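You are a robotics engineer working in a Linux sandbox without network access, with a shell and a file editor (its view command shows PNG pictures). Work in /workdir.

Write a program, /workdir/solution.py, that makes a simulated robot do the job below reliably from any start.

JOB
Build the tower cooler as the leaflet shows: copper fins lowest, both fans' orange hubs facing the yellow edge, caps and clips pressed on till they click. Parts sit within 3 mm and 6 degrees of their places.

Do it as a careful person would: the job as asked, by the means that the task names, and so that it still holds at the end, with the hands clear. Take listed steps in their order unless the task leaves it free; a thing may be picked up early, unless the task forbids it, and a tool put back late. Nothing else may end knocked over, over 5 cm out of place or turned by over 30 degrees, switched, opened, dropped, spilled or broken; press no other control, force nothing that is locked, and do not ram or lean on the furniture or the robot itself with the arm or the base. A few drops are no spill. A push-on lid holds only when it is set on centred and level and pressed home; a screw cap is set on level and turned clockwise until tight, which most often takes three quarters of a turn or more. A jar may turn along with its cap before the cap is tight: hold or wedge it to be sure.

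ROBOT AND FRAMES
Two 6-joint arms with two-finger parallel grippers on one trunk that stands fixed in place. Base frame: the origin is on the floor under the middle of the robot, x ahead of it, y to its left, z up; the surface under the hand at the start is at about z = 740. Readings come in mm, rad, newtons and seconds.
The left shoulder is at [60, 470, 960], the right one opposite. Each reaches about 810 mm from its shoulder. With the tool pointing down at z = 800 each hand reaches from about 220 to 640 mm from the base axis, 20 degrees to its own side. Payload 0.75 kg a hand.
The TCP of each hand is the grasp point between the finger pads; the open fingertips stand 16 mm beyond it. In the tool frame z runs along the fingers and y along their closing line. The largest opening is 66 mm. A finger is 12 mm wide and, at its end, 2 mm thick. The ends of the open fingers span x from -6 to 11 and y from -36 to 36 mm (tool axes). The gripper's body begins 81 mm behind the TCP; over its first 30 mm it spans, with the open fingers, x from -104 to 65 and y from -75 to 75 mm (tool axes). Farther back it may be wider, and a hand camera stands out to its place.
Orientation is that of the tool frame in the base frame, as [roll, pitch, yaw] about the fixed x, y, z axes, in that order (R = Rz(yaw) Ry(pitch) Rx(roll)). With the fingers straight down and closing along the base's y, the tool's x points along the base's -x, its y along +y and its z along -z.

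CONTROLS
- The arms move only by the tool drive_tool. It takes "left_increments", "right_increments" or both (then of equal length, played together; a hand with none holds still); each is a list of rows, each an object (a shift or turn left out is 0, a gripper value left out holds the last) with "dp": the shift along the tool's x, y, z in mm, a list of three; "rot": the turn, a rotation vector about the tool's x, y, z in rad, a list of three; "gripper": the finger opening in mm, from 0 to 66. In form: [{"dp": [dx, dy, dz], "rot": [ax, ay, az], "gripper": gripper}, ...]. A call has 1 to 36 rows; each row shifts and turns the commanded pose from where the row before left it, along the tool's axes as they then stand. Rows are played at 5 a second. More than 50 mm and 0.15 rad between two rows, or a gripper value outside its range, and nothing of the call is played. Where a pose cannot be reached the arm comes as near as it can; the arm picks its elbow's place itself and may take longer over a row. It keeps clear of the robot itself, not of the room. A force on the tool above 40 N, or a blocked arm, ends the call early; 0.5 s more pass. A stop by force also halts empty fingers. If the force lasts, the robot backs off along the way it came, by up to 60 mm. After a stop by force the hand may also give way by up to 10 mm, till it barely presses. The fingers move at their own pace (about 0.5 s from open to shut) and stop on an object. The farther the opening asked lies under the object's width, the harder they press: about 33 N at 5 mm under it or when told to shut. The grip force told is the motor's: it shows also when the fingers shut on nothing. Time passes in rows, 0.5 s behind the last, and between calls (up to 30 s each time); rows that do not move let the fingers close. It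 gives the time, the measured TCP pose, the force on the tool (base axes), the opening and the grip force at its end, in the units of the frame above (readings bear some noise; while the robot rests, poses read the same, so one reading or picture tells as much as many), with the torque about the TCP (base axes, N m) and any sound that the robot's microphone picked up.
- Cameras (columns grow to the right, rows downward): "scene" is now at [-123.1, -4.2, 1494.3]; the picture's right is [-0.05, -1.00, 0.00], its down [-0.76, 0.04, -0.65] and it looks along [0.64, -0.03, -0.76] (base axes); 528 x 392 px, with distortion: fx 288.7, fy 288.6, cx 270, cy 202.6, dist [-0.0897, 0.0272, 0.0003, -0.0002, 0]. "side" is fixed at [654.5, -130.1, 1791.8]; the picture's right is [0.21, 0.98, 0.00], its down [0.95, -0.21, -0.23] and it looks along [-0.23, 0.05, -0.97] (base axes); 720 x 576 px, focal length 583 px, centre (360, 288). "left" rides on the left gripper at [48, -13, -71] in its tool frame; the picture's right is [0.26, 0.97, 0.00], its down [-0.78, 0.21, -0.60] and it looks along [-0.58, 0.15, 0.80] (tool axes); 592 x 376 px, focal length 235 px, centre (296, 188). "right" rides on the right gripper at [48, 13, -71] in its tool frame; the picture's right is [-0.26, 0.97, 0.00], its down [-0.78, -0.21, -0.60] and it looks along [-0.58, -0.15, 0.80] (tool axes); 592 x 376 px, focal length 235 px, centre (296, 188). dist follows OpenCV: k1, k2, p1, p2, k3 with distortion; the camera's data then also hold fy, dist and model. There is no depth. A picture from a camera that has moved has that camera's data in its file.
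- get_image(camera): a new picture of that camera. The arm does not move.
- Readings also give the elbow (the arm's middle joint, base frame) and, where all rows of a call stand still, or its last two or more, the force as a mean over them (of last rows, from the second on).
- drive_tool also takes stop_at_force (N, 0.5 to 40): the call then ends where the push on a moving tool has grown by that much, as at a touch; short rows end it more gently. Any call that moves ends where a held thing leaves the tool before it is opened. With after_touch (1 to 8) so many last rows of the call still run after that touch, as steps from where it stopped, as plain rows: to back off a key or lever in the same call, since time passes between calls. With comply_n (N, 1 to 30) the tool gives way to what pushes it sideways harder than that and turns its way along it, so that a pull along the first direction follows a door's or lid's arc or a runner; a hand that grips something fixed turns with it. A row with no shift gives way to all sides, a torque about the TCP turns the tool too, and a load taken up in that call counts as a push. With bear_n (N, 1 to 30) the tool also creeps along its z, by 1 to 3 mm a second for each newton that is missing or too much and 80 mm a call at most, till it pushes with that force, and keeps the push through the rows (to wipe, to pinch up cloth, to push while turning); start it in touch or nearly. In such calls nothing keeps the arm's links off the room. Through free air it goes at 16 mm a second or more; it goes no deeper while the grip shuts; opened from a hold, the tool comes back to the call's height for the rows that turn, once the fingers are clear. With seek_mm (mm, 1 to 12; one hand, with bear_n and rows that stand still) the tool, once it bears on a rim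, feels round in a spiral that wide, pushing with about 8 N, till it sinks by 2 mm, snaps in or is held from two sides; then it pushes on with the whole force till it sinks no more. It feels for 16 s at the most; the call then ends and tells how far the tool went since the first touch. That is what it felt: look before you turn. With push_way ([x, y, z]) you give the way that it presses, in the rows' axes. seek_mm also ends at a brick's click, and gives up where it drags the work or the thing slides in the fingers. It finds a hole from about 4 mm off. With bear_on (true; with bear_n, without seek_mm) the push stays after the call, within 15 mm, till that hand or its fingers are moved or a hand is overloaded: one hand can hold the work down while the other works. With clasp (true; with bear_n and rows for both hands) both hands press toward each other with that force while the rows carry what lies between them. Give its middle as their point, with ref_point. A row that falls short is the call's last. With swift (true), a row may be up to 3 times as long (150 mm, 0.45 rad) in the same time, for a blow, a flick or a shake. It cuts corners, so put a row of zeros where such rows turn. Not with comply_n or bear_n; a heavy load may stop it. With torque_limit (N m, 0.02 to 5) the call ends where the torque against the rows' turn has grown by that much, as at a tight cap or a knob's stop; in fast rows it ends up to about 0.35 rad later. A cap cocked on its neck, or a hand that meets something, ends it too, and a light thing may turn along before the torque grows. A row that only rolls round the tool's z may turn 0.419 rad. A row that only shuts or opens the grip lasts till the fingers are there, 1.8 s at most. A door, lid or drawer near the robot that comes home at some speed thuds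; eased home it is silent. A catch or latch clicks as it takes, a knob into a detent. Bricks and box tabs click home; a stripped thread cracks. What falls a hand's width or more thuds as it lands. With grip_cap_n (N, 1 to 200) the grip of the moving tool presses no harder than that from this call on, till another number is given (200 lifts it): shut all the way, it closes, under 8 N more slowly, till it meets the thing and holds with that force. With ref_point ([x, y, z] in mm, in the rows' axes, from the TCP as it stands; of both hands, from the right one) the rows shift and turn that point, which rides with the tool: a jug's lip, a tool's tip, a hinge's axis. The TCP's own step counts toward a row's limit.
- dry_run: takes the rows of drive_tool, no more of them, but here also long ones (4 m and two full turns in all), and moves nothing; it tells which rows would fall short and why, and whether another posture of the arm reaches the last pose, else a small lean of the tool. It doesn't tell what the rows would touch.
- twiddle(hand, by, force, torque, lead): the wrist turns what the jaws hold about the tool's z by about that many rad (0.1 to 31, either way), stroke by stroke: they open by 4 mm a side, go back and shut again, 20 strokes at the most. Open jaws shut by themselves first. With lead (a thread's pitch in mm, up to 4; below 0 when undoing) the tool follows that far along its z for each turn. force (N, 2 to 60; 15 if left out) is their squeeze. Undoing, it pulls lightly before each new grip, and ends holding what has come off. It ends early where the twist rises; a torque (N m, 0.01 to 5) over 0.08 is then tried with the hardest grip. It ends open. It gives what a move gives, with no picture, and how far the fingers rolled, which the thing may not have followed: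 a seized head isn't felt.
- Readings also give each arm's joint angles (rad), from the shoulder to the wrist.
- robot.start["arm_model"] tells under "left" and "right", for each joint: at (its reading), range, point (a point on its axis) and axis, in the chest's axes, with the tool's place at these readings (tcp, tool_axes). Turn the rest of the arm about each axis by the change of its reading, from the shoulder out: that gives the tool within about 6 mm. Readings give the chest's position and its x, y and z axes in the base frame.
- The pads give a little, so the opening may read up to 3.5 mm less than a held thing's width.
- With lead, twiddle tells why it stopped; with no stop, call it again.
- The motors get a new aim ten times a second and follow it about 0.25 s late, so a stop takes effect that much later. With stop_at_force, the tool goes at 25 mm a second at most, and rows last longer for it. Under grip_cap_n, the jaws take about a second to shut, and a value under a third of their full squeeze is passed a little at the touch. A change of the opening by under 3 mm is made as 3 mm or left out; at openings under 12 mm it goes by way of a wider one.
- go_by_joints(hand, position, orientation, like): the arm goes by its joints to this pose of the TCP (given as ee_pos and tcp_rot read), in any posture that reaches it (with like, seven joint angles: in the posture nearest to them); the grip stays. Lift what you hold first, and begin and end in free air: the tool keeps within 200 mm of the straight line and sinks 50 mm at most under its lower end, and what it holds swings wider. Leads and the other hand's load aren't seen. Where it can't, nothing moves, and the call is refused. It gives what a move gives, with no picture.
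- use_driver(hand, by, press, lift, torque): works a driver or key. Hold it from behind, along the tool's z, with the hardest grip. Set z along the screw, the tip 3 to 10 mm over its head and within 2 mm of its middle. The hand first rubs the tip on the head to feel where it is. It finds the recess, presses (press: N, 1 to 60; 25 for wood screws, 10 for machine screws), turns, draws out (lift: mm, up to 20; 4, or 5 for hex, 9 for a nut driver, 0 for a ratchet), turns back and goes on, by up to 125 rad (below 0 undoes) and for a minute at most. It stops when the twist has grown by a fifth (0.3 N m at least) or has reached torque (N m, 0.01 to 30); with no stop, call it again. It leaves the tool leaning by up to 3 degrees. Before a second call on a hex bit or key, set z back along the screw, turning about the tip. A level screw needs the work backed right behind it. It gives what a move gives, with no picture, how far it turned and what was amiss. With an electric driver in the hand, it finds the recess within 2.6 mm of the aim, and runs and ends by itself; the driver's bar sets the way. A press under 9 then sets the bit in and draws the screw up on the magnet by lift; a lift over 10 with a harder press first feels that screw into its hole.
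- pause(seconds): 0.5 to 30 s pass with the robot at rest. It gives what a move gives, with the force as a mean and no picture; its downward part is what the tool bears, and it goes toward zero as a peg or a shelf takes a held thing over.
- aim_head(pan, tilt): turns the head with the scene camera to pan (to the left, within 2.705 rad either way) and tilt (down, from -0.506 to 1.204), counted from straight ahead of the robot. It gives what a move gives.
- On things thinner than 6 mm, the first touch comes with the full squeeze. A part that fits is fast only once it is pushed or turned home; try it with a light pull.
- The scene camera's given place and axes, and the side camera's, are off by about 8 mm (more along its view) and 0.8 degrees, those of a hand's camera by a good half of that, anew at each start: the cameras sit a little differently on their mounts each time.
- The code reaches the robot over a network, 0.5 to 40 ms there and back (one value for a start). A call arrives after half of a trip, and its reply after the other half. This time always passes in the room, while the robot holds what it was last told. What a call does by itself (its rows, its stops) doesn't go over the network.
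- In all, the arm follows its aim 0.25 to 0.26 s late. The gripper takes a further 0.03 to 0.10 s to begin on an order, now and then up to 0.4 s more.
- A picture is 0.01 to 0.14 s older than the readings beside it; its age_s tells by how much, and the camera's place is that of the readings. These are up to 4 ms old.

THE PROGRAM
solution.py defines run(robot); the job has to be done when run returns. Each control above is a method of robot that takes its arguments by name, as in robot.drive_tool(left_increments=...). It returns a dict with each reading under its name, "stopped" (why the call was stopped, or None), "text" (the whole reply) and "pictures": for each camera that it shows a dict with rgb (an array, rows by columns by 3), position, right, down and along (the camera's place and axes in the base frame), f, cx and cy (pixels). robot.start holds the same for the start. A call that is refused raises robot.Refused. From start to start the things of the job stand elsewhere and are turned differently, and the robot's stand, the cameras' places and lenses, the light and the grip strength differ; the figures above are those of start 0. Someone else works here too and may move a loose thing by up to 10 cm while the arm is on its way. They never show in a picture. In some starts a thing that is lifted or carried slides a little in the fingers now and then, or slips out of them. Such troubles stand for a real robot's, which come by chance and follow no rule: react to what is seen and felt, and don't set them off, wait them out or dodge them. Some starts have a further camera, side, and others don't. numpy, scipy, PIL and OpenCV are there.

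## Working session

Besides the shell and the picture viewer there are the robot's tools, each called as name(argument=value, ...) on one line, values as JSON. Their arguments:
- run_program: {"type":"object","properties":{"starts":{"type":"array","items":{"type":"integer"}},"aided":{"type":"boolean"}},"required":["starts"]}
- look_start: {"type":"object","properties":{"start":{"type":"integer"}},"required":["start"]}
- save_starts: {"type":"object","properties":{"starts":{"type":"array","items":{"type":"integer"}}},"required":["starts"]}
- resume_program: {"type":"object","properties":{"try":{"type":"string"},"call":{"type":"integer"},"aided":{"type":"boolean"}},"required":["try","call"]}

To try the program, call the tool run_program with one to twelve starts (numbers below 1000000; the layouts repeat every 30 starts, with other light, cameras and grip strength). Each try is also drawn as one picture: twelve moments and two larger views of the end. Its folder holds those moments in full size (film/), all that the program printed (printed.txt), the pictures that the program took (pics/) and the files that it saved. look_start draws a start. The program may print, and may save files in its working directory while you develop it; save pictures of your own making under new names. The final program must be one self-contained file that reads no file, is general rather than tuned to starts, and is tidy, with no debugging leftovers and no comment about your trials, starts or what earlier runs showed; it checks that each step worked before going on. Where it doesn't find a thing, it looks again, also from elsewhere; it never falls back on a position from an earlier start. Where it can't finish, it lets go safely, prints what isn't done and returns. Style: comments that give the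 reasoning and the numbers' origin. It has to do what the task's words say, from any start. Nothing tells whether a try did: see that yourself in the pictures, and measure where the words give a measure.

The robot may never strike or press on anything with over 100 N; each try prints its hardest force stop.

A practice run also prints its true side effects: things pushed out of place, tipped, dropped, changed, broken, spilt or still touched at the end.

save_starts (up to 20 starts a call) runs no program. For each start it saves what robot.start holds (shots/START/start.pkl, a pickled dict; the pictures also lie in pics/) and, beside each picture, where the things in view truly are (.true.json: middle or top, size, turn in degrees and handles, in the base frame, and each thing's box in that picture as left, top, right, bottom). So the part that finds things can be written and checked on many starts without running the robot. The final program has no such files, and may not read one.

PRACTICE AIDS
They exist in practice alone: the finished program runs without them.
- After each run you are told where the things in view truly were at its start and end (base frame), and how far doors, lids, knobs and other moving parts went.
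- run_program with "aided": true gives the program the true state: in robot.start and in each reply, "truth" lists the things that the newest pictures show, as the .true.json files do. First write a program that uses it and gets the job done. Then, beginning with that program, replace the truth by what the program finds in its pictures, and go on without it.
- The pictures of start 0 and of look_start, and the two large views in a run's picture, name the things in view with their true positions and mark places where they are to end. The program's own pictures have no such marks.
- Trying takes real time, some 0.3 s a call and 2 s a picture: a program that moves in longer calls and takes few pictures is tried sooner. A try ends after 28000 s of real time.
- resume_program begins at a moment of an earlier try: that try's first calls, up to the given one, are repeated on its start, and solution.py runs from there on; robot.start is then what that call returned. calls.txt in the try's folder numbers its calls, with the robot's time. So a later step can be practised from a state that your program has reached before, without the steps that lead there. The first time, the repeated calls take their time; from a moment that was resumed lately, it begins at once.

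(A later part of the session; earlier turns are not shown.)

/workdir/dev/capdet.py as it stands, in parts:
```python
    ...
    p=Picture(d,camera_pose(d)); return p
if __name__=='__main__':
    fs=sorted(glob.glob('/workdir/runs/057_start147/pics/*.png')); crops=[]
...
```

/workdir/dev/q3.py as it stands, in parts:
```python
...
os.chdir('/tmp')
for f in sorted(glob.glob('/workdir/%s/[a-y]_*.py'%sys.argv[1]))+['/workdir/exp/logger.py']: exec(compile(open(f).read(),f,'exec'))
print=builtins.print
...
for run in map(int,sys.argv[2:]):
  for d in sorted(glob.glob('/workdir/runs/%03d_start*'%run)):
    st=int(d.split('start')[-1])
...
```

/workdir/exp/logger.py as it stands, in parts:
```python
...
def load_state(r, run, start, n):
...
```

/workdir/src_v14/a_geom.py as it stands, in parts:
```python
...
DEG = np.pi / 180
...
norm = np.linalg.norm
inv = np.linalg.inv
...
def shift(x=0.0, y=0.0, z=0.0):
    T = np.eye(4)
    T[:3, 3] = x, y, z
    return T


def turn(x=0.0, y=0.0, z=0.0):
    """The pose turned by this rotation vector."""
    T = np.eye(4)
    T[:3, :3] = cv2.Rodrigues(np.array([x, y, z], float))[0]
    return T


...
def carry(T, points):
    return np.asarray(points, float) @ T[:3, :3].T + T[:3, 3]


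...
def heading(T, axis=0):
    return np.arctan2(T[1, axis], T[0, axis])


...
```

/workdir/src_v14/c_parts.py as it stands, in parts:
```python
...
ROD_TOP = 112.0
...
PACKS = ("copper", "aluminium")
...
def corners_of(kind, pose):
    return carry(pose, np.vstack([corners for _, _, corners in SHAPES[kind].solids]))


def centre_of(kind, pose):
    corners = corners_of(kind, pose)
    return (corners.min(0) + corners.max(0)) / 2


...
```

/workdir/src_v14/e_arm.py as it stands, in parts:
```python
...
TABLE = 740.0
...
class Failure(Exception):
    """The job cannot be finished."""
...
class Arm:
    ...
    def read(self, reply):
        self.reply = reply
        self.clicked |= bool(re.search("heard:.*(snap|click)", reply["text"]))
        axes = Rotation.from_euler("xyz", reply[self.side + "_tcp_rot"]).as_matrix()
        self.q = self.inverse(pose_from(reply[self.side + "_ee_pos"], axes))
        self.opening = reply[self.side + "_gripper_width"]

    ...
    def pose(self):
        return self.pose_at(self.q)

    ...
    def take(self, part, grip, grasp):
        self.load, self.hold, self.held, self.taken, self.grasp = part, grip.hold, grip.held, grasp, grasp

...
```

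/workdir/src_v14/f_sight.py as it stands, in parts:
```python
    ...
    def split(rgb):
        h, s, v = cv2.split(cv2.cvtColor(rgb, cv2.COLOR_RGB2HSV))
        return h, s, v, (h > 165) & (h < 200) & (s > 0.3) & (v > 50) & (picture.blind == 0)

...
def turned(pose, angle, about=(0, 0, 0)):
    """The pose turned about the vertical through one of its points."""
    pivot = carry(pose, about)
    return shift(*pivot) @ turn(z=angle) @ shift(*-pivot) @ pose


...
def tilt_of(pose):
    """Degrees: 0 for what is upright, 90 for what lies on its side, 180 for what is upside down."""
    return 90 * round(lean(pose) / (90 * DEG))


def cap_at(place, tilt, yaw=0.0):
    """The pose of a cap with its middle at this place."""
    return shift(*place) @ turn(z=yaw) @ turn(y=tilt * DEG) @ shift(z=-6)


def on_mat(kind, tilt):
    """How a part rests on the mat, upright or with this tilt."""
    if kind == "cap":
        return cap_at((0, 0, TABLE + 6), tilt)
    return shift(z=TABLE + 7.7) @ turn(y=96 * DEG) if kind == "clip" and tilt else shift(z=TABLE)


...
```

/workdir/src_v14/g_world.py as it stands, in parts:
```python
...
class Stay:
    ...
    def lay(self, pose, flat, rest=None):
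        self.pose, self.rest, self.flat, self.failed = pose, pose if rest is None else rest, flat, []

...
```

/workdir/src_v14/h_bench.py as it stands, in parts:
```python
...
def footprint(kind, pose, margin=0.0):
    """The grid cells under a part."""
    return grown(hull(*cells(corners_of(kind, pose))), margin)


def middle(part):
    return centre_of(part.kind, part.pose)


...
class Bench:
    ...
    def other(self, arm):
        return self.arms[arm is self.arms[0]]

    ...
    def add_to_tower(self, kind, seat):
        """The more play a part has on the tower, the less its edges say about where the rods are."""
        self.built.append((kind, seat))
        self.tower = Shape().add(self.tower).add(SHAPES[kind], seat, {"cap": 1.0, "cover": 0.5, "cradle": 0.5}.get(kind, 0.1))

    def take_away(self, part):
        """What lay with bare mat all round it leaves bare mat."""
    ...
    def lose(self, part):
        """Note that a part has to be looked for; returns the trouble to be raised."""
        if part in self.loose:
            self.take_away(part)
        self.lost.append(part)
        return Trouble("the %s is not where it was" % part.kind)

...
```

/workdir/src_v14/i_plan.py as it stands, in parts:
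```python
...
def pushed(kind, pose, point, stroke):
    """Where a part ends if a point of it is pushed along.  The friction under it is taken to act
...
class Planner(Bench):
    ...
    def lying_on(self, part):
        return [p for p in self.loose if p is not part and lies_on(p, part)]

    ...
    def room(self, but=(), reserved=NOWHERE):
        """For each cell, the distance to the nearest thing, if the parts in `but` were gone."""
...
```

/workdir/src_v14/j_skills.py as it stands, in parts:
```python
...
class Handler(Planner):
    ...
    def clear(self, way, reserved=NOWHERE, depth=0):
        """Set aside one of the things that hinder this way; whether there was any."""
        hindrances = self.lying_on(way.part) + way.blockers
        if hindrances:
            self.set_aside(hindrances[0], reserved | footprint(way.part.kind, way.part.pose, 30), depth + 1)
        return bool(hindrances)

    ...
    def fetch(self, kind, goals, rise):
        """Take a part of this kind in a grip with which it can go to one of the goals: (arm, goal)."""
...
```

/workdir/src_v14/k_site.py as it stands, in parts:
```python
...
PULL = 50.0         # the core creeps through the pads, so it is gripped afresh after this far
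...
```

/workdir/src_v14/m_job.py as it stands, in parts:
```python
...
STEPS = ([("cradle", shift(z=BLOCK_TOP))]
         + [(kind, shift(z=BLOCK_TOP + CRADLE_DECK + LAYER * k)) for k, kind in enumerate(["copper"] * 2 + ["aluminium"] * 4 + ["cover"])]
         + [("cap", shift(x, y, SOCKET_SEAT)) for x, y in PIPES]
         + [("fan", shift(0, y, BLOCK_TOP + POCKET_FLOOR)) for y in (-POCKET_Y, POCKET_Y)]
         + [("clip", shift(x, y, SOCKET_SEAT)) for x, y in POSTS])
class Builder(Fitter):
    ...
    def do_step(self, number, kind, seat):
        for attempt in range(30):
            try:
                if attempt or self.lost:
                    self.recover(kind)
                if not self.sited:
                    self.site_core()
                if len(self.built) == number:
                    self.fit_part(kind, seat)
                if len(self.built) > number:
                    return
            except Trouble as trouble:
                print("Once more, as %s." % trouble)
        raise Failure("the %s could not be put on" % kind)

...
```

```bash
cd /workdir && sed -n 1,353p src/h_bench.py | cut -c1-190
```

```text
# Views that cover the bench: (x, y, the way the camera looks).  The second set looks from other
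# sides, for what the first one missed.
VIEWS = [{"right": [(300, -110, 0.2), (420, -110, 0.2), (540, -110, 0.2), (670, -110, 0.2), (670, -380, 0.2), (540, -380, 0.2),
                    (420, -380, 0.2), (300, -380, 0.2), (400, -270, 1.7), (450, -80, 1.7), (520, -380, -1.2)],
          "left": [(300, 170, -0.2), (420, 170, -0.2), (540, 170, -0.2), (620, 60, -0.2), (400, 20, -1.8), (430, 250, 1.0)]},
         {"right": [(x, y, yaw) for y, yaw in ((-480, -1.0), (-330, 1.2), (-180, -0.6), (-30, 1.2)) for x in (290, 430, 570, 690)],
          "left": [(x, y, yaw) for y, yaw in ((300, -1.2), (120, 0.6)) for x in (300, 450, 600)]}]
CELL = BENCH[1, 0] - BENCH[0, 0]
GRID = len(set(BENCH[:, 1])), len(set(BENCH[:, 0]))
NOWHERE = np.zeros(GRID, bool)


def cells(points):
    """Row and column of the bench's grid under each point."""
    index = np.clip(np.rint((points[..., 1::-1] - BENCH[0, 1::-1]) / CELL), 0, np.subtract(GRID, 1)).astype(int)
    return index[..., 0], index[..., 1]


def hull(rows, columns):
    """The grid cells between these."""
    return cv2.fillConvexPoly(np.zeros(GRID, np.uint8), cv2.convexHull(np.c_[columns, rows].astype(np.int32)), 1) > 0


def grown(mask, margin):
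    """The grid cells within this distance of these; a negative margin shrinks them."""
    disc = cv2.getStructuringElement(cv2.MORPH_ELLIPSE, (2 * round(abs(margin) / CELL) + 1,) * 2)
    return (cv2.dilate if margin > 0 else cv2.erode)(mask.astype(np.uint8), disc) > 0


def broad(mask):
    """These grid cells, without the specks and spurs among them."""
    return grown(grown(mask, -8), 8)


def depth_in(mask):
    """For each grid cell, the distance to the nearest one that is not among these."""
    return CELL * cv2.distanceTransform(mask.astype(np.uint8), cv2.DIST_L2, 5)


def footprint(kind, pose, margin=0.0):
    """The grid cells under a part."""
    return grown(hull(*cells(corners_of(kind, pose))), margin)


def middle(part):
    return centre_of(part.kind, part.pose)


def believed(stays):
    """The best attested stays of each kind.  Larger parts go first, and what would stand
    inside one of them is some detail of it."""
    chosen = []
    for kind, count in COUNTS.items():
        taken = np.zeros(GRID, bool)
        for part in chosen:
            if part.kind != "cover" or kind == "fan":
                taken |= footprint(part.kind, part.pose, 20 if kind == "fan" and part.kind in PACKS else 0)
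        candidates = [s for s in stays if s.kind == kind and (kind == "clip" or not taken[cells(middle(s))])]
        chosen += sorted(candidates, key=lambda s: -s.evidence)[:count]
    return chosen


class Bench:
    """The parts that are still loose, the tower, and where the mat is bare."""

    def __init__(self, robot):
        self.arms = [Arm(robot, "left"), Arm(robot, "right")]
        self.loose = []
        self.lost = []                  # parts that are not where they were
        self.core = None
        self.sited = False              # whether the core stands where it is to be built on
        self.built = []                 # (kind, pose on the core) of what has been put on
        self.tower = SHAPES["core"]
        self.mat = np.zeros(GRID, bool)
        self.props = NOWHERE            # where other things than parts stand on the mat
        self.leeway = np.ones(GRID)     # the distance to those; negative under them
        self.dead_ends = []             # the places at which something seemed to lie that could not be taken

    def other(self, arm):
        return self.arms[arm is self.arms[0]]

    def shape_of(self, part):
        return self.tower if part is self.core else SHAPES[part.kind]

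    def standing(self, but=None):
        return [part for part in self.loose + [self.core] if part not in (None, but)]

    def add_to_tower(self, kind, seat):
        """The more play a part has on the tower, the less its edges say about where the rods are."""
        self.built.append((kind, seat))
        self.tower = Shape().add(self.tower).add(SHAPES[kind], seat, {"cap": 1.0, "cover": 0.5, "cradle": 0.5}.get(kind, 0.1))

    def take_away(self, part):
        """What lay with bare mat all round it leaves bare mat."""
        self.loose.remove(part)
        under = footprint(part.kind, part.pose, 12 if part.kind == "fan" else 8)
        around = footprint(part.kind, part.pose, 20) & ~under
        for other in self.standing():
            around &= ~footprint(other.kind, other.pose, 8)
        if around.any() and self.mat[around].mean() > 0.85:
            self.mat |= under & ~self.props

    def lose(self, part):
        """Note that a part has to be looked for; returns the trouble to be raised."""
        if part in self.loose:
            self.take_away(part)
        self.lost.append(part)
        return Trouble("the %s is not where it was" % part.kind)

    def note_mat(self, picture):
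        """Where a picture shows bare mat, but not so far off and so aslant that a pixel spans over 5 mm of it."""
        pixels, sights = picture.project(BENCH + TABLE * UP), picture.eye - BENCH - TABLE * UP
        sharp = norm(sights, axis=1) ** 2 < 5 * picture.focal * sights[:, 2]
        bare = cv2.erode(colours(picture)["mat"].astype(np.uint8), np.ones((2, 2), np.uint8))
        self.mat |= (sharp & picture.shows(pixels) & (picture.at(bare, pixels) > 0)).reshape(GRID)
        self.note_props(self.props & ~broad(self.mat))      # specks of mat may be only mirrored in a cap

    def find_props(self):
        """Whatever covers a wide patch of the mat and is no part is a prop: the packs' tray, a plate with pegs, the leaflet."""
        covered = hull(*np.nonzero(broad(self.mat))) & ~self.mat
        for part in self.standing():
            if part.kind in ("core", "cradle", "cover", "fan"):
                covered &= ~footprint(part.kind, part.pose, 4)
        self.note_props(covered & grown(grown(covered, -16), 24))

    def note_props(self, props):
        self.props = broad(props)
        inside, outside = depth_in(self.props), np.minimum(depth_in(~self.props), 99)
        self.leeway = gaussian_filter(np.where(self.props, CELL / 2 - inside, outside - CELL / 2), 0.7)

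    def leeway_of(self, points):
        """How far these points keep from the props.  The flat ones are 8 mm high, and a grip may be 2 mm too high."""
        low = points[points[:, 2] < TABLE + 6]
        return map_coordinates(self.leeway, (low - BENCH[0]).T[1::-1] / CELL, order=1, mode="nearest").min(initial=99)

    @property
    def brink(self):
        """The x beyond which nothing bounces off the bench if it is dropped: 130 mm behind the mat's front edge."""
        return BENCH[0, 0] + CELL * np.argmax(self.mat.mean(0) > 0.3) + 130

    def look(self, arm):
        picture = arm.look()
        self.note_mat(picture)
        return picture

    def view(self, arm, target, distance, yaw=None):
        """A picture of a place, or None if the arm cannot get one."""
        pose = arm.viewpoint(np.asarray(target, float), distance, yaw)
        if pose is not None and arm.load is None:
            self.other(arm).park()
            arm.travel(pose, grip=0)
            return arm.look()

    def nearest_arm(self, place):
        return min(self.arms, key=lambda arm: (arm.load is not None, norm(place - arm.shoulder)))

    def closer_views(self, part, k):
        """Two views from either side of a part; the larger k, the more from the side."""
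        place = middle(part)
        arm = self.nearest_arm(place)
        if part.kind == "fan" and k and not part.awkward:       # its faces show best at the wide picture's ends
            outward = np.arctan2(*(place - arm.shoulder)[1::-1])
            return [(arm, place + side * (60 + 30 * k) * part.pose[:3, 1], 250, outward + wrap(heading(part.pose) - outward, np.pi)) for side in (-1, 1)]
        yaws = np.array([-1, 1]) * (0.4 + 0.5 * k)
        if part.kind == "cradle" or part.awkward:       # these fill the picture's clear band from top to bottom
            return [(arm, place + np.sign(yaw) * carry(turn(z=yaw), (0, 60, 0)), 270, yaw) for yaw in yaws]
        return [(arm, place + np.sign(yaw) * 50 * part.pose[:3, level_axis(part.pose)], 260, yaw) for yaw in yaws]

    def wide_views(self, views):
        return [(arm, (x, y, TABLE), 370, yaw) for arm in self.arms[::-1] for x, y, yaw in views[arm.side]]

    # ---- finding everything
    def survey(self):
        """Look over the whole bench, and again closely at whatever stays doubtful."""
        pictures, sightings = [], []

        def take(views):
            for picture in filter(None, (self.view(*view) for view in views)):
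                pictures.append(copy.copy(picture))     # without the large maps that are made next
                sightings.extend(Sighting(picture, kind, fit) for kind, fit in parts_in(picture))
            return believed(reconciled(self.arms, sightings))

        for views in VIEWS:
            parts = take(self.wide_views(views))
            for k in range(3):
                closer = [view for part in parts if part.doubtful for view in self.closer_views(part, k)]
                parts = take(closer) if closer else parts
            if len(parts) == sum(COUNTS.values()) and not any(part.doubtful for part in parts):
                break
        while pictures:
            picture = pictures.pop()
            picture.camera = picture.arm.pose_at(picture.q) @ picture.arm.mount
            self.note_mat(picture)
        for part in parts:
            print("   survey", part.kind, part.pose[:3, 3], round(lean(part.pose) / DEG), round(part.evidence, 2), round(part.hub, 2))
            part.settle()
            if part.kind == "cap" and any(p.kind == "cover" and footprint(p.kind, p.pose)[cells(middle(part))] for p in parts):
                part.pose = level(part.pose, TABLE + PLATE)
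        # What has not been seen is searched for one by one, beginning in the middle of the bench.
        self.lost = [Stay(kind, shift(450, -100, TABLE)) for kind in COUNTS for _ in range(COUNTS[kind] - sum(p.kind == kind for p in parts))]
        self.core = next(part for part in parts + self.lost if part.kind == "core")
        self.loose = [part for part in parts if part is not self.core]
        self.find_props()

    # ---- finding one part again
    def screens_for(self, part):
        """(shape, pose) of what may hide some of a part."""
        return [(self.shape_of(p), p.pose) for p in self.standing(part) if norm(p.pose[:3, 3] - part.pose[:3, 3]) < 160]

    def unaccounted(self, part, pose):
        """Whether what was seen at this pose can be this part: it is not one that is known, or some detail of one."""
        place, (apart, clear) = centre_of(part.kind, pose), (8, 3) if part.kind == "cap" else (14, 0)
        if sum(norm(place - other) < 12 for other in self.dead_ends) > 1:
            return False
        return corners_of(part.kind, pose)[:, 2].min() > TABLE - 20 and all(
            norm(middle(p) - place) > apart if p.kind == part.kind else self.shape_of(p).depth(carry(inv(p.pose), place[None]))[0] < -clear
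            for p in self.standing(part))

    def borne(self, stay):
        """Whether the bench, a prop or a part is under what was seen.  If not, it may be a drawing in the leaflet."""
        corners = corners_of(stay.kind, stay.pose)
        return corners[:, 2].min() < TABLE + 20 or any(
            self.shape_of(p).depth(carry(inv(p.pose), corners)).max() > -15 for p in self.standing())

    def strays(self, picture, part):
        """Sightings of this part's kind, however it lies, that no known part accounts for."""
        kind, others = part.kind, self.standing(part)
        tower = [(self.tower, self.core.pose)] * (part is not self.core)

        def unknown(fit):
            return self.unaccounted(part, fit.pose)

        if kind == "cap":       # a sighting does not tell its height, so the known caps are blanked out
            for pose in [p.pose for p in others if p.kind == kind] + [self.core.pose @ seat for k, seat in self.built if k == kind]:
                picture.blind |= picture.outline(SHAPES[kind], pose, 2)
            fits = sorted(caps_in(picture, tower), key=lambda fit: norm((fit.pose - part.pose)[:2, 3]))
            return [Sighting(picture, kind, fit) for fit in fits]
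        fits = list(filter(unknown, sighted(picture, kind, lies_of(kind)[0])))
        if not any(fit.share > 0.85 for fit in fits):
            # It may lie on the tower; or against or under something, and have no outline on that side.
            on_tower, blanked = BENCH[norm((BENCH - self.core.pose[:3, 3])[:, :2], axis=1) < 75], copy.copy(picture)
            blanked.blind = np.bitwise_or.reduce([picture.blind] + [picture.outline(self.shape_of(p), p.pose, 2) for p in others])
            for view, rise, places in ((picture, 0, BENCH), (picture, 40, on_tower), (picture, 100, on_tower), (blanked, 0, BENCH)):
                for lie in lies_of(kind):
                    fits += filter(unknown, sighted(view, kind, lie._replace(rest=shift(z=rise) @ lie.rest), True, places))
        return [Sighting(picture, kind, fit, tower) for fit in distinct(fits, lambda pose: centre_of(kind, pose))]

    def sight_again(self, picture, part, stay):
        """The sightings of a lost part near where it was last seen: from some sides a clip or a
        cradle looks much the same whichever way up it is."""
        if part.kind == "cap":
            misses = [(norm(picture.project(s.pose[:3, 3]) - picture.project(stay.pose[:3, 3])), s) for s in self.strays(picture, part)]
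            return [s for miss, s in sorted(misses, key=lambda item: item[0])[:1] if miss < 25]

        def fit_from(pose, spread):
            starts = [turned(pose, a * DEG, centre) for a in (-6, 0, 6)]
            fit = picture.find(SHAPES[part.kind], starts, 20, spread, screens, 5)
            return picture.fit(SHAPES[part.kind], fit.pose, spread, screens=screens)

        def fit_turned(x, y):
            fit = fit_from(stay.pose @ shift(*centre) @ turn(x * DEG, y * DEG) @ shift(*-centre), (15, 15, 15, 0.15, 0.15, 0.15))
            square = grounded(part.kind, fit.pose)
            if square is not None:      # that is how most things come to rest, so it is believed if it fits about as well
                other = fit_from(square, prior_in(inv(square)[:3, :3], (15, 15, 2, 0.008, 0.008, 0.15)))
                fit = other if other.share > fit.share - 0.04 else fit
            return fit if convincing(picture, part.kind, fit) and fit.seen > 50 else None

        screens, centre, fits = self.screens_for(stay) if part is not self.core else (), centre_of(part.kind, np.eye(4)), []
        for roll in {"clip": (0, 90, 180, 270), "cradle": (0, 180)}.get(part.kind, (0,)):
            fits += filter(None, [fit_turned(0, roll)])
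            if part.kind not in ("core", "clip") and not any(fit.share > 0.85 and fit.seen > 150 for fit in fits):
                # What leans on something may have been taken for upright, or the other way round.
                leaning = filter(None, (fit_turned(x, roll + y) for x, y in ((30, 0), (-30, 0), (0, 30), (0, -30))))
                fits += sorted(leaning, key=lambda fit: fit.merit)[-1:]
        return [Sighting(picture, part.kind, fit, screens) for fit in fits]

    def examine(self, part, views):
        """Whether further views bear out these (lists of sightings) of a lost part; if so it gets its new pose."""
        stay = consensus(views)
        for k in range(3):
            for picture in filter(None, (self.view(*view) for view in self.closer_views(stay, k))):
                views.append(self.sight_again(picture, part, stay))
                stay = consensus(views)
            print("   examine", part.kind, middle(stay), round(lean(stay.pose) / DEG), [[(round(s.share, 2), s in stay.sightings) for s in v] for v in views], round(stay.hub, 2))
            if len(stay.sightings) <= k + 1:
                return False
            if not stay.doubtful:
                break
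        if stay.doubtful or stay.sunken or not self.borne(stay) or not self.unaccounted(part, stay.pose):
            return False
        stay.settle()
        if part.kind == "cap" and norm(middle(stay) - middle(part)) < 12:       # these views do not tell how it lies
            stay.pose = shift(*middle(stay) - middle(part)) @ part.pose
        part.pose, part.flat, part.rest = stay.pose, stay.flat, stay.rest
        return True

    def look_for(self, part, views, tried):
        """Whether one of these views shows a lost part.  No place is tried more than twice."""
        for picture in filter(None, (self.view(*view) for view in views)):
            self.note_mat(picture)
            if part is self.core and self.built:        # its colours are covered up by now
                if self.measure(picture, part, 110, range(-40, 41, 10), least=0.6):
                    return True
                continue
            for sighting in self.strays(picture, part):
                if sum(norm(centre_of(part.kind, sighting.pose) - place) < 25 for place in tried) < 2:
                    tried.append(centre_of(part.kind, sighting.pose))
                    if self.examine(part, [[sighting] + self.sight_again(picture, part, Stay(part.kind, sighting.pose))]):
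                        return True
        return False

    def look_round(self, part, place):
        """Whether slanting views from all round a place, taken together, show a lost part.
        One picture alone seldom tells how something leans."""
        views = [(self.nearest_arm(place), place + side * carry(turn(z=yaw), (0, 130, 0)), 320, yaw) for yaw in (0.8, 0, -0.8) for side in (-1, 1)]
        pictures = list(filter(None, (self.view(*view) for view in views)))
        poses = carved(pictures, part.kind, place, [(self.shape_of(p), p.pose) for p in self.standing()]) if pictures else ()
        options = [[self.sight_again(picture, part, Stay(part.kind, pose)) for picture in pictures] for pose in poses]
        options = [(consensus(views), views) for views in options if any(views)]
        options.sort(key=lambda option: -sum(s.merit for s in option[0].sightings))
        print("   round", [(middle(stay).round(), round(lean(stay.pose) / DEG), len(stay.sightings), round(stay.evidence, 2)) for stay, _ in options])
        return any(self.examine(part, views) for stay, views in options[:3] if len(stay.sightings) > 1 and self.unaccounted(part, stay.pose))

    def find_again(self, part, everywhere=True):
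        """Look for a lost part, first around its last place; whether it was found."""
        last, tried = part.pose[:3, 3] * (1, 1, 0) + TABLE * UP, []
        found = (self.look_for(part, [(self.nearest_arm(last), last, 340, yaw) for yaw in (None, 1.0, -1.0)], tried)
                 or everywhere and (part.kind not in ("core", "cap") and self.look_round(part, last)
                                    or self.look_for(part, [view for views in VIEWS for view in self.wide_views(views)], tried)))
        self.loose += [part] * (found and part is not self.core)
        return found

    # ---- finding one part exactly
    def has_ground(self, cap, pose):
        """Whether a cap could rest at this pose: on the bench, well onto a prop, on a part, or on something beside the mat."""
        place = centre_of("cap", pose)
        grounds = [self.leeway < -3, *(footprint(p.kind, p.pose) for p in self.standing(cap)), ~grown(self.mat, 12)]
        return place[2] < TABLE + 10 or any(ground[cells(place)] for ground in grounds)

    def measure(self, picture, part, reach, turns=(0,), screens=(), least=0.5):
        """Update a part's pose from a picture, if at least this share of its edges is found."""
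        screens = list(screens) + self.screens_for(part)
        if part.kind == "cap":
            fits = cap_near(picture, part.pose, reach)
            fit = max(fits, key=lambda fit: fit.share + 0.04 * (fit is fits[0]) + 0.2 * self.has_ground(part, fit.pose))
        else:
            start, spread = part.resting(), (10, 10, 1.5, 0.004, 0.004, 0.1) if part.flat else (10, 10, 2.5, 0.025, 0.025, 0.1)
            fit = picture.find(self.shape_of(part), [turned(start, a * DEG) for a in turns], reach, prior_in(inv(start)[:3, :3], spread), screens)
        print("   measure", part.kind, round(fit.share, 2), round(fit.seen), offset(part.pose, fit.pose) * (1, 1, 1, 57, 57, 57),
              "" if part.kind == "cap" else painted(picture, PAINT[part.kind], fit.pose)[:, 0])
        if fit.share > least:
            part.pose = fit.pose
        return fit.share > least
```

```bash
cd /workdir && sed -n 1,58p src/j_skills.py | cut -c1-190; sed -n 20,50p exp/logger.py | cut -c1-200; grep -n "def take\b" -A6 src/e_arm.py; grep -n "class Part" -A42 src/f_sight.py | cut -c1-170
```

```text
# ======================================================================================
# Handling: taking a part, setting it down, and getting it into a hand that can put it on.
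# ======================================================================================
class Handler(Planner):
    def regard_load(self, arm):
        """Measure how the part sits in the fingers.  They centre it and square it up along their closing
        line, but it may have slid between them or swung about that line; that is believed only on good evidence."""
        kind, picture, tool = arm.load.kind, self.look(arm), arm.pose
        back = inv(arm.taken)

        def fitted(start, expected, spread, reaches):
            return picture.fit(SHAPES[kind], tool @ start, prior_in(back[:3, :3], spread, carry(back, TIP)), reaches, expected=tool @ expected)

        # A clip's ends are hidden or out of the picture, so where it was taken counts for more.
        fit = fitted(arm.grasp, arm.taken, (0.5, 0.4, 0.7, 0.01, 0.007, 0.02) if kind == "clip" else (1.5, 0.4, 0.7, 0.01, 0.015, 0.02), (4, 2.5, 1.5))
        print("   load", kind, round(fit.share, 2), round(fit.seen), offset(arm.grasp, inv(tool) @ fit.pose) * (1, 1, 1, 57, 57, 57))
        least = fit.share + 0.1
        for x, z, swing in lattice((0, -5, 5), (0, 4, -4), (0, -7, 7, -15, 15, -26, 26)):
            if least > 0.97:
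                break
            start = shift(*TIP + (x, 0, z)) @ turn(y=swing * DEG) @ shift(*-TIP) @ inv(back)
            other = fitted(start, start, (3, 0.4, 1.5, 0.01, 0.06, 0.02), (7, 4, 2.5, 1.5))
            merit = other.share - (abs(x) + abs(z)) / 200 - abs(swing) / 400
            if merit > least and other.seen > 0.6 * fit.seen:
                fit, least, arm.taken = other, merit, inv(tool) @ other.pose
                print("   LOAD", kind, round(fit.share, 2), round(fit.seen), offset(arm.grasp, inv(tool) @ fit.pose) * (1, 1, 1, 57, 57, 57))
        if fit.share < 0.4:
            raise Trouble("the %s sits oddly in the fingers" % kind)
        arm.grasp, arm.picture = inv(tool) @ fit.pose, picture
        return picture

    def reach_for(self, arm, part, grip, above=20):
        """Look, come nearer and look again, go down and shut the fingers.  Returns the part's pose in the tool frame."""
        planned, place = part.pose, middle(part)
        part.failed.append(grip.tool)
        self.other(arm).park()
        # A leaning hand that is drawn back along its fingers stays low, and may come over other things.
        posts = [arm.drawn_in(shift(z=above - 20) @ part.pose @ grip.tool @ shift(back * 15 / 70, 0, -back)) for back in (30, 50, 70)]
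        free = itertools.takewhile(lambda T: not self.in_the_way(T, grip.opening, part, 6), posts[1:])
        arm.travel([posts[0], *free][-1], grip=grip.opening)
        if not self.measure(self.look(arm), part, 14, (-8, 0, 8), least=0.35 if part.kind == "cap" else 0.5):
            raise self.lose(part)
        if part.kind == "cap":      # from this far, its place is sure but not how it lies
            part.pose = shift(*middle(part) - place) @ planned
        arm.move(arm.drawn_in(shift(z=above) @ part.pose @ grip.tool))
        if not self.measure(self.look(arm), part, 5):
            raise self.lose(part)
        if part.kind == "cap" and part.pose[:3, 2] @ planned[:3, 2] < 0.97:
            raise Trouble("the cap lies otherwise than it seemed")
        T = part.pose @ grip.tool
        for height in (above - 8, 4):
            arm.move(arm.drawn_in(shift(z=height) @ T), pace=10)
        arm.move(T, pace=10, free=False)
        if (arm.pose - T)[2, 3] > 1.5:
            arm.move(shift(z=-1) @ T, pace=10, free=False)
        if (arm.pose - T)[2, 3] > 3.5:
            e['out']['pictures'] = {c: {**p, 'rgb': cv2.imencode('.png', np.asarray(p['rgb']))[1].tobytes()} for c, p in (out.get('pictures') or {}).items() if name == 'get_image'}
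            s.log.append(e); return out
        return call
    def save(s): pickle.dump(s.log, open('log.pkl', 'wb'))
NAME={'cooler core':'core','fan cradle':'cradle','copper fin pack':'copper','aluminium fin pack':'aluminium','top cover':'cover','cooler fan':'fan','pipe cap':'cap','fan clip':'clip'}
def save_state(b, n):
    pickle.dump(dict(arms=[{k: getattr(a, k) for k in ('side','shoulder','errors','q','aim','grip','opening','told_mount','mount')} for a in b.arms], sited=b.sited, props=b.props,
                     parts=[(p.kind, p.pose) for p in b.standing()], extra=[(p.rest, p.flat) for p in b.standing()], lost=[(p.kind, p.pose) for p in b.lost], mat=b.mat, built=b.built), open('state_%d.
def load_state(r, run, start, n):
    import glob
    d = pickle.load(open(glob.glob('/workdir/runs/%03d_start%d/state_%d.pkl' % (run, start, n))[0], 'rb'))
    real = Arm.__init__
    def fake(s, robot, side):
        s.grip = 0; s.__dict__.update(next(a for a in d['arms'] if a['side'] == side)); s.robot = robot; s.load = s.taken = s.grasp = s.held = s.hold = s.picture = None; s.clicked = False
    Arm.__init__ = fake; b = Builder(r); Arm.__init__ = real
    parts = [Stay(k, T) for k, T in d['parts']]; b.core = next(p for p in parts if p.kind == 'core'); b.loose = [p for p in parts if p.kind != 'core']; b.mat = d['mat']
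    for p, (h, f) in zip(parts, d.get('extra', ())): p.rest, p.flat = (h if np.ndim(h) else level(p.pose, h) if f else p.pose), f
    b.sited = d.get('sited', True); b.lost = [Stay(k, T) for k, T in d.get('lost', ())]
    for k, T in d['built']: b.add_to_tower(k, T)
    if 'props' in d: b.note_props(d['props'])
    else:
        first = min(int(f.split('_')[-1][:-4]) for f in glob.glob('/workdir/runs/%03d_start%d/state_*.pkl' % (run, start)))
        if n == first: b.find_props()
        else: b.note_props(load_state(None, run, start, first).props & ~broad(b.mat))
    if r is not None: r.n = n
    return b
def tru(r, kind): return [(t['centre'], t['yaw'], t['tilt'], t['foot_top_z']) for t in r.truth if NAME.get(t['name']) == kind]
def job(r, b, upto=16, survey=True):
    t = time.process_time()
    try:
        if survey: b.survey(); print('  survey', len(b.loose), [p.kind for p in b.lost])
159:    def take(self, part, grip, grasp):
160-        self.load, self.hold, self.held, self.taken, self.grasp = part, grip.hold, grip.held, grasp, grasp
161-
162-    def holds_on(self):
163-        return self.opening > 0.6 * self.hold.width - 1
164-
165-    def follow(self, path, grip=None, free=True, delay=0, press=0.0, **options):
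```

```bash
cd /workdir && cat > dev/mock.py <<'EOF'
"""planner-only Monte Carlo: mock.py MODE seed0 n   (MODE core|part|none); one part is displaced when first reached for"""
import sys,os,glob,time,pickle,traceback,builtins
os.chdir('/tmp')
SRC=os.environ.get('SRC','src')
for f in sorted(glob.glob('/workdir/%s/[a-y]_*.py'%SRC))+['/workdir/exp/logger.py']: exec(compile(open(f).read(),f,'exec'))
say=builtins.print; LOG=[]
VERB=os.environ.get('V')
def print(*a,**k):
    LOG.append(' '.join(map(str,a)))
    if VERB: say(*a)
firsts={}
for run in (63,65,66,68,69,70):
    for d in glob.glob('/workdir/runs/%03d_start*'%run):
        st=int(d.split('start')[-1]); ns=[int(f.split('_')[-1][:-4]) for f in glob.glob(d+'/state_*.pkl')]
        if ns: firsts.setdefault(st%30,[]).append((run,st,min(ns)))
Base=Builder
class Builder(Base):
    victim=None; acts=0
    def disturb(s,part):
        if part is not s.victim: return
        s.victim=None; room=s.room([part])
        for _ in range(300):
            d,a=s.rng.uniform(30,100),s.rng.uniform(0,7)
            P=shift(d*np.cos(a),d*np.sin(a))@turned(part.pose,s.rng.uniform(-15,15)*DEG)
            if part.kind in PACKS or (part.kind!='core' and s.lying_on(part)): return
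            if room[footprint(part.kind,P)].min()>=s.rng.choice([2,6,12]):
                if part is s.core: s.mat|=footprint('core',part.pose,12)&~s.props
                lost=s.lose(part); part.pose=shift(z=TABLE-corners_of(part.kind,P)[:,2].min())@P; part.rest=part.pose
                s.mat&=~footprint(part.kind,P); s.moved='%s->%.0f,%.0f'%(part.kind,*P[:2,3]); print('MOVED',s.moved); raise lost
    def count(s):
        s.acts+=1
        if s.acts>120: raise Failure('too many acts')
    def pick(s,arm,part,grip):
        s.disturb(part); s.count(); print('pick',part.kind,middle(part).round(),arm.side,round(grip.pitch/DEG)); arm.take(part,grip,grip.held); s.take_away(part)
    def put(s,arm,goal):
        part=arm.load; arm.load=None; print('put',part.kind,goal[:2,3].round()); part.lay(goal,True,on_mat(part.kind,tilt_of(goal)))
        if part.kind=='cap': part.pose=cap_at((*middle(part)[:2],TABLE+6),tilt_of(goal),heading(goal,1)-np.pi/2)
        s.loose.append(part)
    def haul(s,arm,grip,place,way):
        core=s.core; s.disturb(core); s.count(); s.mat|=footprint('core',core.pose,12)&~s.props
        d=min((place-core.pose[:3,3])@way,PULL)*s.rng.uniform(0.7,1.05)
        P=pushed('core',core.pose,carry(core.pose,grip.hold.frame[:3,3]),d*way)
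        core.pose=shift(*s.rng.normal(0,2,2))@turned(P,s.rng.normal(0,2)*DEG); core.rest=core.pose; print('haul',arm.side,core.pose[:2,3].round())
    def push_along(s,way):
        s.count(); print('push',way.part.kind,middle(way.part).round(),centre_of(way.part.kind,way.goal).round()); s.take_away(way.part); way.part.pose=way.goal; way.part.rest=way.goal; s.loose.append(way.part)
    def hand_over(s,giver,pose,grip): s.other(giver).take(giver.load,grip,grip.held); giver.load=None
    def view(s,*a,**k): return 1
    def measure(s,*a,**k): return True
    def find_again(s,part,everywhere=True):
        if sum(norm(middle(part)-o)<12 for o in s.dead_ends)>1: return False
        s.loose+=[part]*(part is not s.core); return True
    def withdraw(s): pass
    def fit_part(s,kind,seat):
        turns={"fan":(0,),"cap":range(0,360,15)}.get(kind,(0,180))
        arm,goal=s.fetch(kind,[(0,s.core.pose@seat@turn(z=a*DEG)) for a in turns],ROD_TOP-seat[2,3]+22)
        arm.load=None; s.add_to_tower(kind,inv(s.core.pose)@goal); print('ON',kind)
def scenario(mode,seed):
    rng=np.random.default_rng(seed); lay=seed%30; run,st,n=firsts[lay][rng.integers(len(firsts[lay]))]
    b=load_state(None,run,st,n); b.rng=rng; b.moved=''; b.sited=False
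    if b.lost: b.lost=[]; return None,None
    if mode=='core': b.victim=b.core
    if mode=='part': c=[p for p in b.loose if p.kind not in PACKS]; b.victim=c[rng.integers(len(c))]
    return b,(run,st)
if __name__=='__main__':
    mode,s0,n=sys.argv[1],int(sys.argv[2]),int(sys.argv[3])
    for seed in ([s0+k for k in range(n)] if len(sys.argv)<5 else map(int,sys.argv[4].split(','))):
        b,src=scenario(mode,seed); LOG.clear(); t=time.time()
        if b is None: continue
        try:
            for number,(kind,seat) in enumerate(STEPS): b.do_step(number,kind,seat)
            res='ok'
        except Failure as e: res='FAIL %s'%e
        except Exception as e: res='CRASH %r %s'%(e,traceback.format_exc()[-300:].replace('\n','|'))
        tr=[l[14:60] for l in LOG if l.startswith('Once more')]
        say(mode,seed,src,b.moved,'site %.0f,%.0f'%tuple(b.core.pose[:2,3]),'acts',b.acts,'pushes',sum(l.startswith('push') for l in LOG),'t%.0f'%(time.time()-t),res,dict(collections.Counter(t for t in tr if 'not where' not in t)) or '',flush=True)
EOF
(timeout 500 python dev/mock.py core 0 30 > v/m0.txt 2>&1 &); timeout 500 python dev/mock.py core 30 30 > v/m1.txt 2>&1; sleep 3; cat v/m0.txt v/m1.txt | cut -c1-220
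```

```text
core 0 (65, 90) core->346,-127 site 371,-39 acts 22 pushes 0 t20 ok 
core 1 (66, 91) core->546,-31 site 363,-11 acts 27 pushes 0 t20 ok 
core 2 (70, 122) core->542,34 site 365,-4 acts 29 pushes 1 t32 ok 
core 3 (70, 153) core->622,12 site 349,10 acts 29 pushes 0 t30 ok 
core 4 (69, 124) core->550,49 site 333,1 acts 29 pushes 0 t22 ok 
core 5 (66, 95) core->353,99 site 323,9 acts 22 pushes 0 t18 ok 
core 6 (66, 96) core->392,44 site 341,11 acts 24 pushes 0 t20 ok 
core 7 (69, 127) core->409,-120 site 333,-5 acts 24 pushes 0 t10 ok 
core 8 (66, 98) core->446,-17 site 331,-36 acts 28 pushes 0 t22 ok 
core 9 (66, 99) core->474,-133 site 346,-10 acts 27 pushes 0 t19 ok 
core 10 (70, 130) core->558,-79 site 357,-21 acts 26 pushes 0 t21 ok 
core 11 (63, 71) core->499,39 site 355,-1 acts 25 pushes 0 t24 ok 
core 12 (66, 102) core->597,6 site 361,-8 acts 32 pushes 0 t24 ok 
core 13 (70, 133) core->387,20 site 341,5 acts 23 pushes 0 t18 ok 
core 14 (63, 74) core->420,-104 site 381,-31 acts 22 pushes 0 t11 ok 
core 15 (70, 135) core->476,107 site 344,-0 acts 27 pushes 0 t19 ok 
core 16 (68, 106) core->418,15 site 323,4 acts 21 pushes 0 t11 ok 
core 17 (68, 107) core->474,36 site 359,1 acts 25 pushes 0 t21 ok 
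core 18 (70, 138) core->345,90 site 334,5 acts 23 pushes 0 t16 ok 
core 19 (68, 109) core->294,-56 site 313,-31 acts 18 pushes 0 t7 ok 
core 20 (68, 110) core->567,11 site 348,-10 acts 27 pushes 0 t20 ok 
core 21 (68, 111) core->571,19 site 338,6 acts 31 pushes 0 t36 ok 
core 22 (68, 112) core->577,57 site 339,5 acts 31 pushes 0 t33 ok 
core 23 (65, 83) core->485,-41 site 333,9 acts 25 pushes 0 t18 ok 
core 30 (65, 90) core->364,-70 site 349,-38 acts 19 pushes 0 t12 ok 
core 31 (69, 121) core->597,-76 site 359,-25 acts 28 pushes 0 t23 ok 
core 32 (70, 122) core->439,96 site 362,-15 acts 25 pushes 1 t22 ok 
core 33 (70, 153) core->528,83 site 348,7 acts 27 pushes 0 t24 ok 
core 34 (66, 94) core->541,-29 site 332,13 acts 29 pushes 0 t23 ok 
core 35 (66, 95) core->330,81 site 317,14 acts 21 pushes 0 t17 ok 
core 36 (66, 96) core->407,13 site 341,2 acts 25 pushes 0 t23 ok 
core 37 (63, 67) core->441,-109 site 337,-0 acts 27 pushes 0 t17 ok 
core 38 (63, 68) core->447,-110 site 314,-32 acts 27 pushes 0 t20 ok 
core 39 (70, 129) core->492,-184 site 352,-26 acts 30 pushes 0 t27 ok 
core 40 (66, 100) core->599,-38 site 361,-38 acts 29 pushes 0 t25 ok 
core 41 (66, 101) core->501,25 site 360,7 acts 26 pushes 0 t25 ok 
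core 42 (63, 72) core->567,15 site 343,2 acts 31 pushes 0 t31 ok 
core 43 (68, 103) core->379,47 site 329,2 acts 25 pushes 0 t22 ok 
core 44 (68, 104) core->432,-42 site 390,-37 acts 22 pushes 0 t13 ok 
core 45 (70, 135) core->422,16 site 348,5 acts 25 pushes 0 t17 ok 
core 46 (68, 106) core->359,11 site 319,-0 acts 19 pushes 0 t8 ok 
core 47 (63, 77) core->441,7 site 361,-27 acts 24 pushes 0 t19 ok 
core 48 (63, 78) core->384,99 site 333,1 acts 25 pushes 0 t22 ok 
core 49 (65, 79) core->286,-44 site 286,-44 acts 17 pushes 0 t5 ok 
core 50 (68, 110) core->500,-44 site 350,3 acts 26 pushes 0 t19 ok 
core 51 (68, 111) core->554,36 site 347,14 acts 28 pushes 0 t30 ok 
core 52 (68, 112) core->601,64 site 350,12 acts 33 pushes 0 t40 ok 
```

```bash
cd /workdir && cat > dev/q4.py <<'EOF'
import sys; sys.path.insert(0,'/workdir/dev')
import mock; from mock import *
b=load_state(None,72,307,min(int(f.split('_')[-1][:-4]) for f in glob.glob('/workdir/runs/072_start307/state_*.pkl'))); b.rng=np.random.default_rng(0); b.sited=False
clip=min((p for p in b.loose if p.kind=='clip'),key=lambda p:-p.pose[0,3]); say(middle(clip),b.core.pose[:3,3])
err=middle(clip)-(648,-95,746); 
b.mat|=footprint('core',b.core.pose,12)&~b.props
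b.core.pose=shift(543-494,-85+109)@turned(b.core.pose,-3*DEG); b.core.rest=b.core.pose; b.mat&=~footprint('core',b.core.pose)
try:
    for number,(kind,seat) in enumerate(STEPS): b.do_step(number,kind,seat)
    say('ok')
except Failure as e: say('FAIL',e)
say('\n'.join(LOG[:40]))
EOF
python dev/q4.py 2>&1 | cut -c1-200 | head -45
```

```text
[645.72 -93.68 746.89] [ 492.67 -108.05  740.28]
FAIL the cradle could not be put on
route 2400 -> 214 [('r', array([ 510., -109.])), ('l', array([474., -62.])), ('r', array([ 410., -125.])), ('l', array([334.,   4.]))]
pick cradle [311.  46. 751.] right 0
put cradle [ 550. -410.]
Once more, as the clip cannot be lifted out of the way.
route 2400 -> 189 [('r', array([ 510., -109.])), ('l', array([474., -62.])), ('r', array([ 410., -125.])), ('l', array([334.,   4.]))]
Once more, as the clip cannot be lifted out of the way.
route 2400 -> 189 [('r', array([ 510., -109.])), ('l', array([474., -62.])), ('r', array([ 410., -125.])), ('l', array([334.,   4.]))]
Once more, as the clip cannot be lifted out of the way.
route 2400 -> 189 [('r', array([ 510., -109.])), ('l', array([474., -62.])), ('r', array([ 410., -125.])), ('l', array([334.,   4.]))]
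Once more, as the clip cannot be lifted out of the way.
route 2400 -> 189 [('r', array([ 510., -109.])), ('l', array([474., -62.])), ('r', array([ 410., -125.])), ('l', array([334.,   4.]))]
Once more, as the clip cannot be lifted out of the way.
route 2400 -> 189 [('r', array([ 510., -109.])), ('l', array([474., -62.])), ('r', array([ 410., -125.])), ('l', array([334.,   4.]))]
Once more, as the clip cannot be lifted out of the way.
route 2400 -> 189 [('r', array([ 510., -109.])), ('l', array([474., -62.])), ('r', array([ 410., -125.])), ('l', array([334.,   4.]))]
Once more, as the clip cannot be lifted out of the way.
route 2400 -> 189 [('r', array([ 510., -109.])), ('l', array([474., -62.])), ('r', array([ 410., -125.])), ('l', array([334.,   4.]))]
Once more, as the clip cannot be lifted out of the way.
route 2400 -> 189 [('r', array([ 510., -109.])), ('l', array([474., -62.])), ('r', array([ 410., -125.])), ('l', array([334.,   4.]))]
Once more, as the clip cannot be lifted out of the way.
route 2400 -> 189 [('r', array([ 510., -109.])), ('l', array([474., -62.])), ('r', array([ 410., -125.])), ('l', array([334.,   4.]))]
Once more, as the clip cannot be lifted out of the way.
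route 2400 -> 189 [('r', array([ 510., -109.])), ('l', array([474., -62.])), ('r', array([ 410., -125.])), ('l', array([334.,   4.]))]
Once more, as the clip cannot be lifted out of the way.
route 2400 -> 189 [('r', array([ 510., -109.])), ('l', array([474., -62.])), ('r', array([ 410., -125.])), ('l', array([334.,   4.]))]
Once more, as the clip cannot be lifted out of the way.
route 2400 -> 189 [('r', array([ 510., -109.])), ('l', array([474., -62.])), ('r', array([ 410., -125.])), ('l', array([334.,   4.]))]
Once more, as the clip cannot be lifted out of the way.
route 2400 -> 189 [('r', array([ 510., -109.])), ('l', array([474., -62.])), ('r', array([ 410., -125.])), ('l', array([334.,   4.]))]
Once more, as the clip cannot be lifted out of the way.
route 2400 -> 189 [('r', array([ 510., -109.])), ('l', array([474., -62.])), ('r', array([ 410., -125.])), ('l', array([334.,   4.]))]
Once more, as the clip cannot be lifted out of the way.
route 2400 -> 189 [('r', array([ 510., -109.])), ('l', array([474., -62.])), ('r', array([ 410., -125.])), ('l', array([334.,   4.]))]
Once more, as the clip cannot be lifted out of the way.
route 2400 -> 189 [('r', array([ 510., -109.])), ('l', array([474., -62.])), ('r', array([ 410., -125.])), ('l', array([334.,   4.]))]
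Once more, as the clip cannot be lifted out of the way.
route 2400 -> 189 [('r', array([ 510., -109.])), ('l', array([474., -62.])), ('r', array([ 410., -125.])), ('l', array([334.,   4.]))]
Once more, as the clip cannot be lifted out of the way.
route 2400 -> 189 [('r', array([ 510., -109.])), ('l', array([474., -62.])), ('r', array([ 410., -125.])), ('l', array([334.,   4.]))]
Once more, as the clip cannot be lifted out of the way.
```

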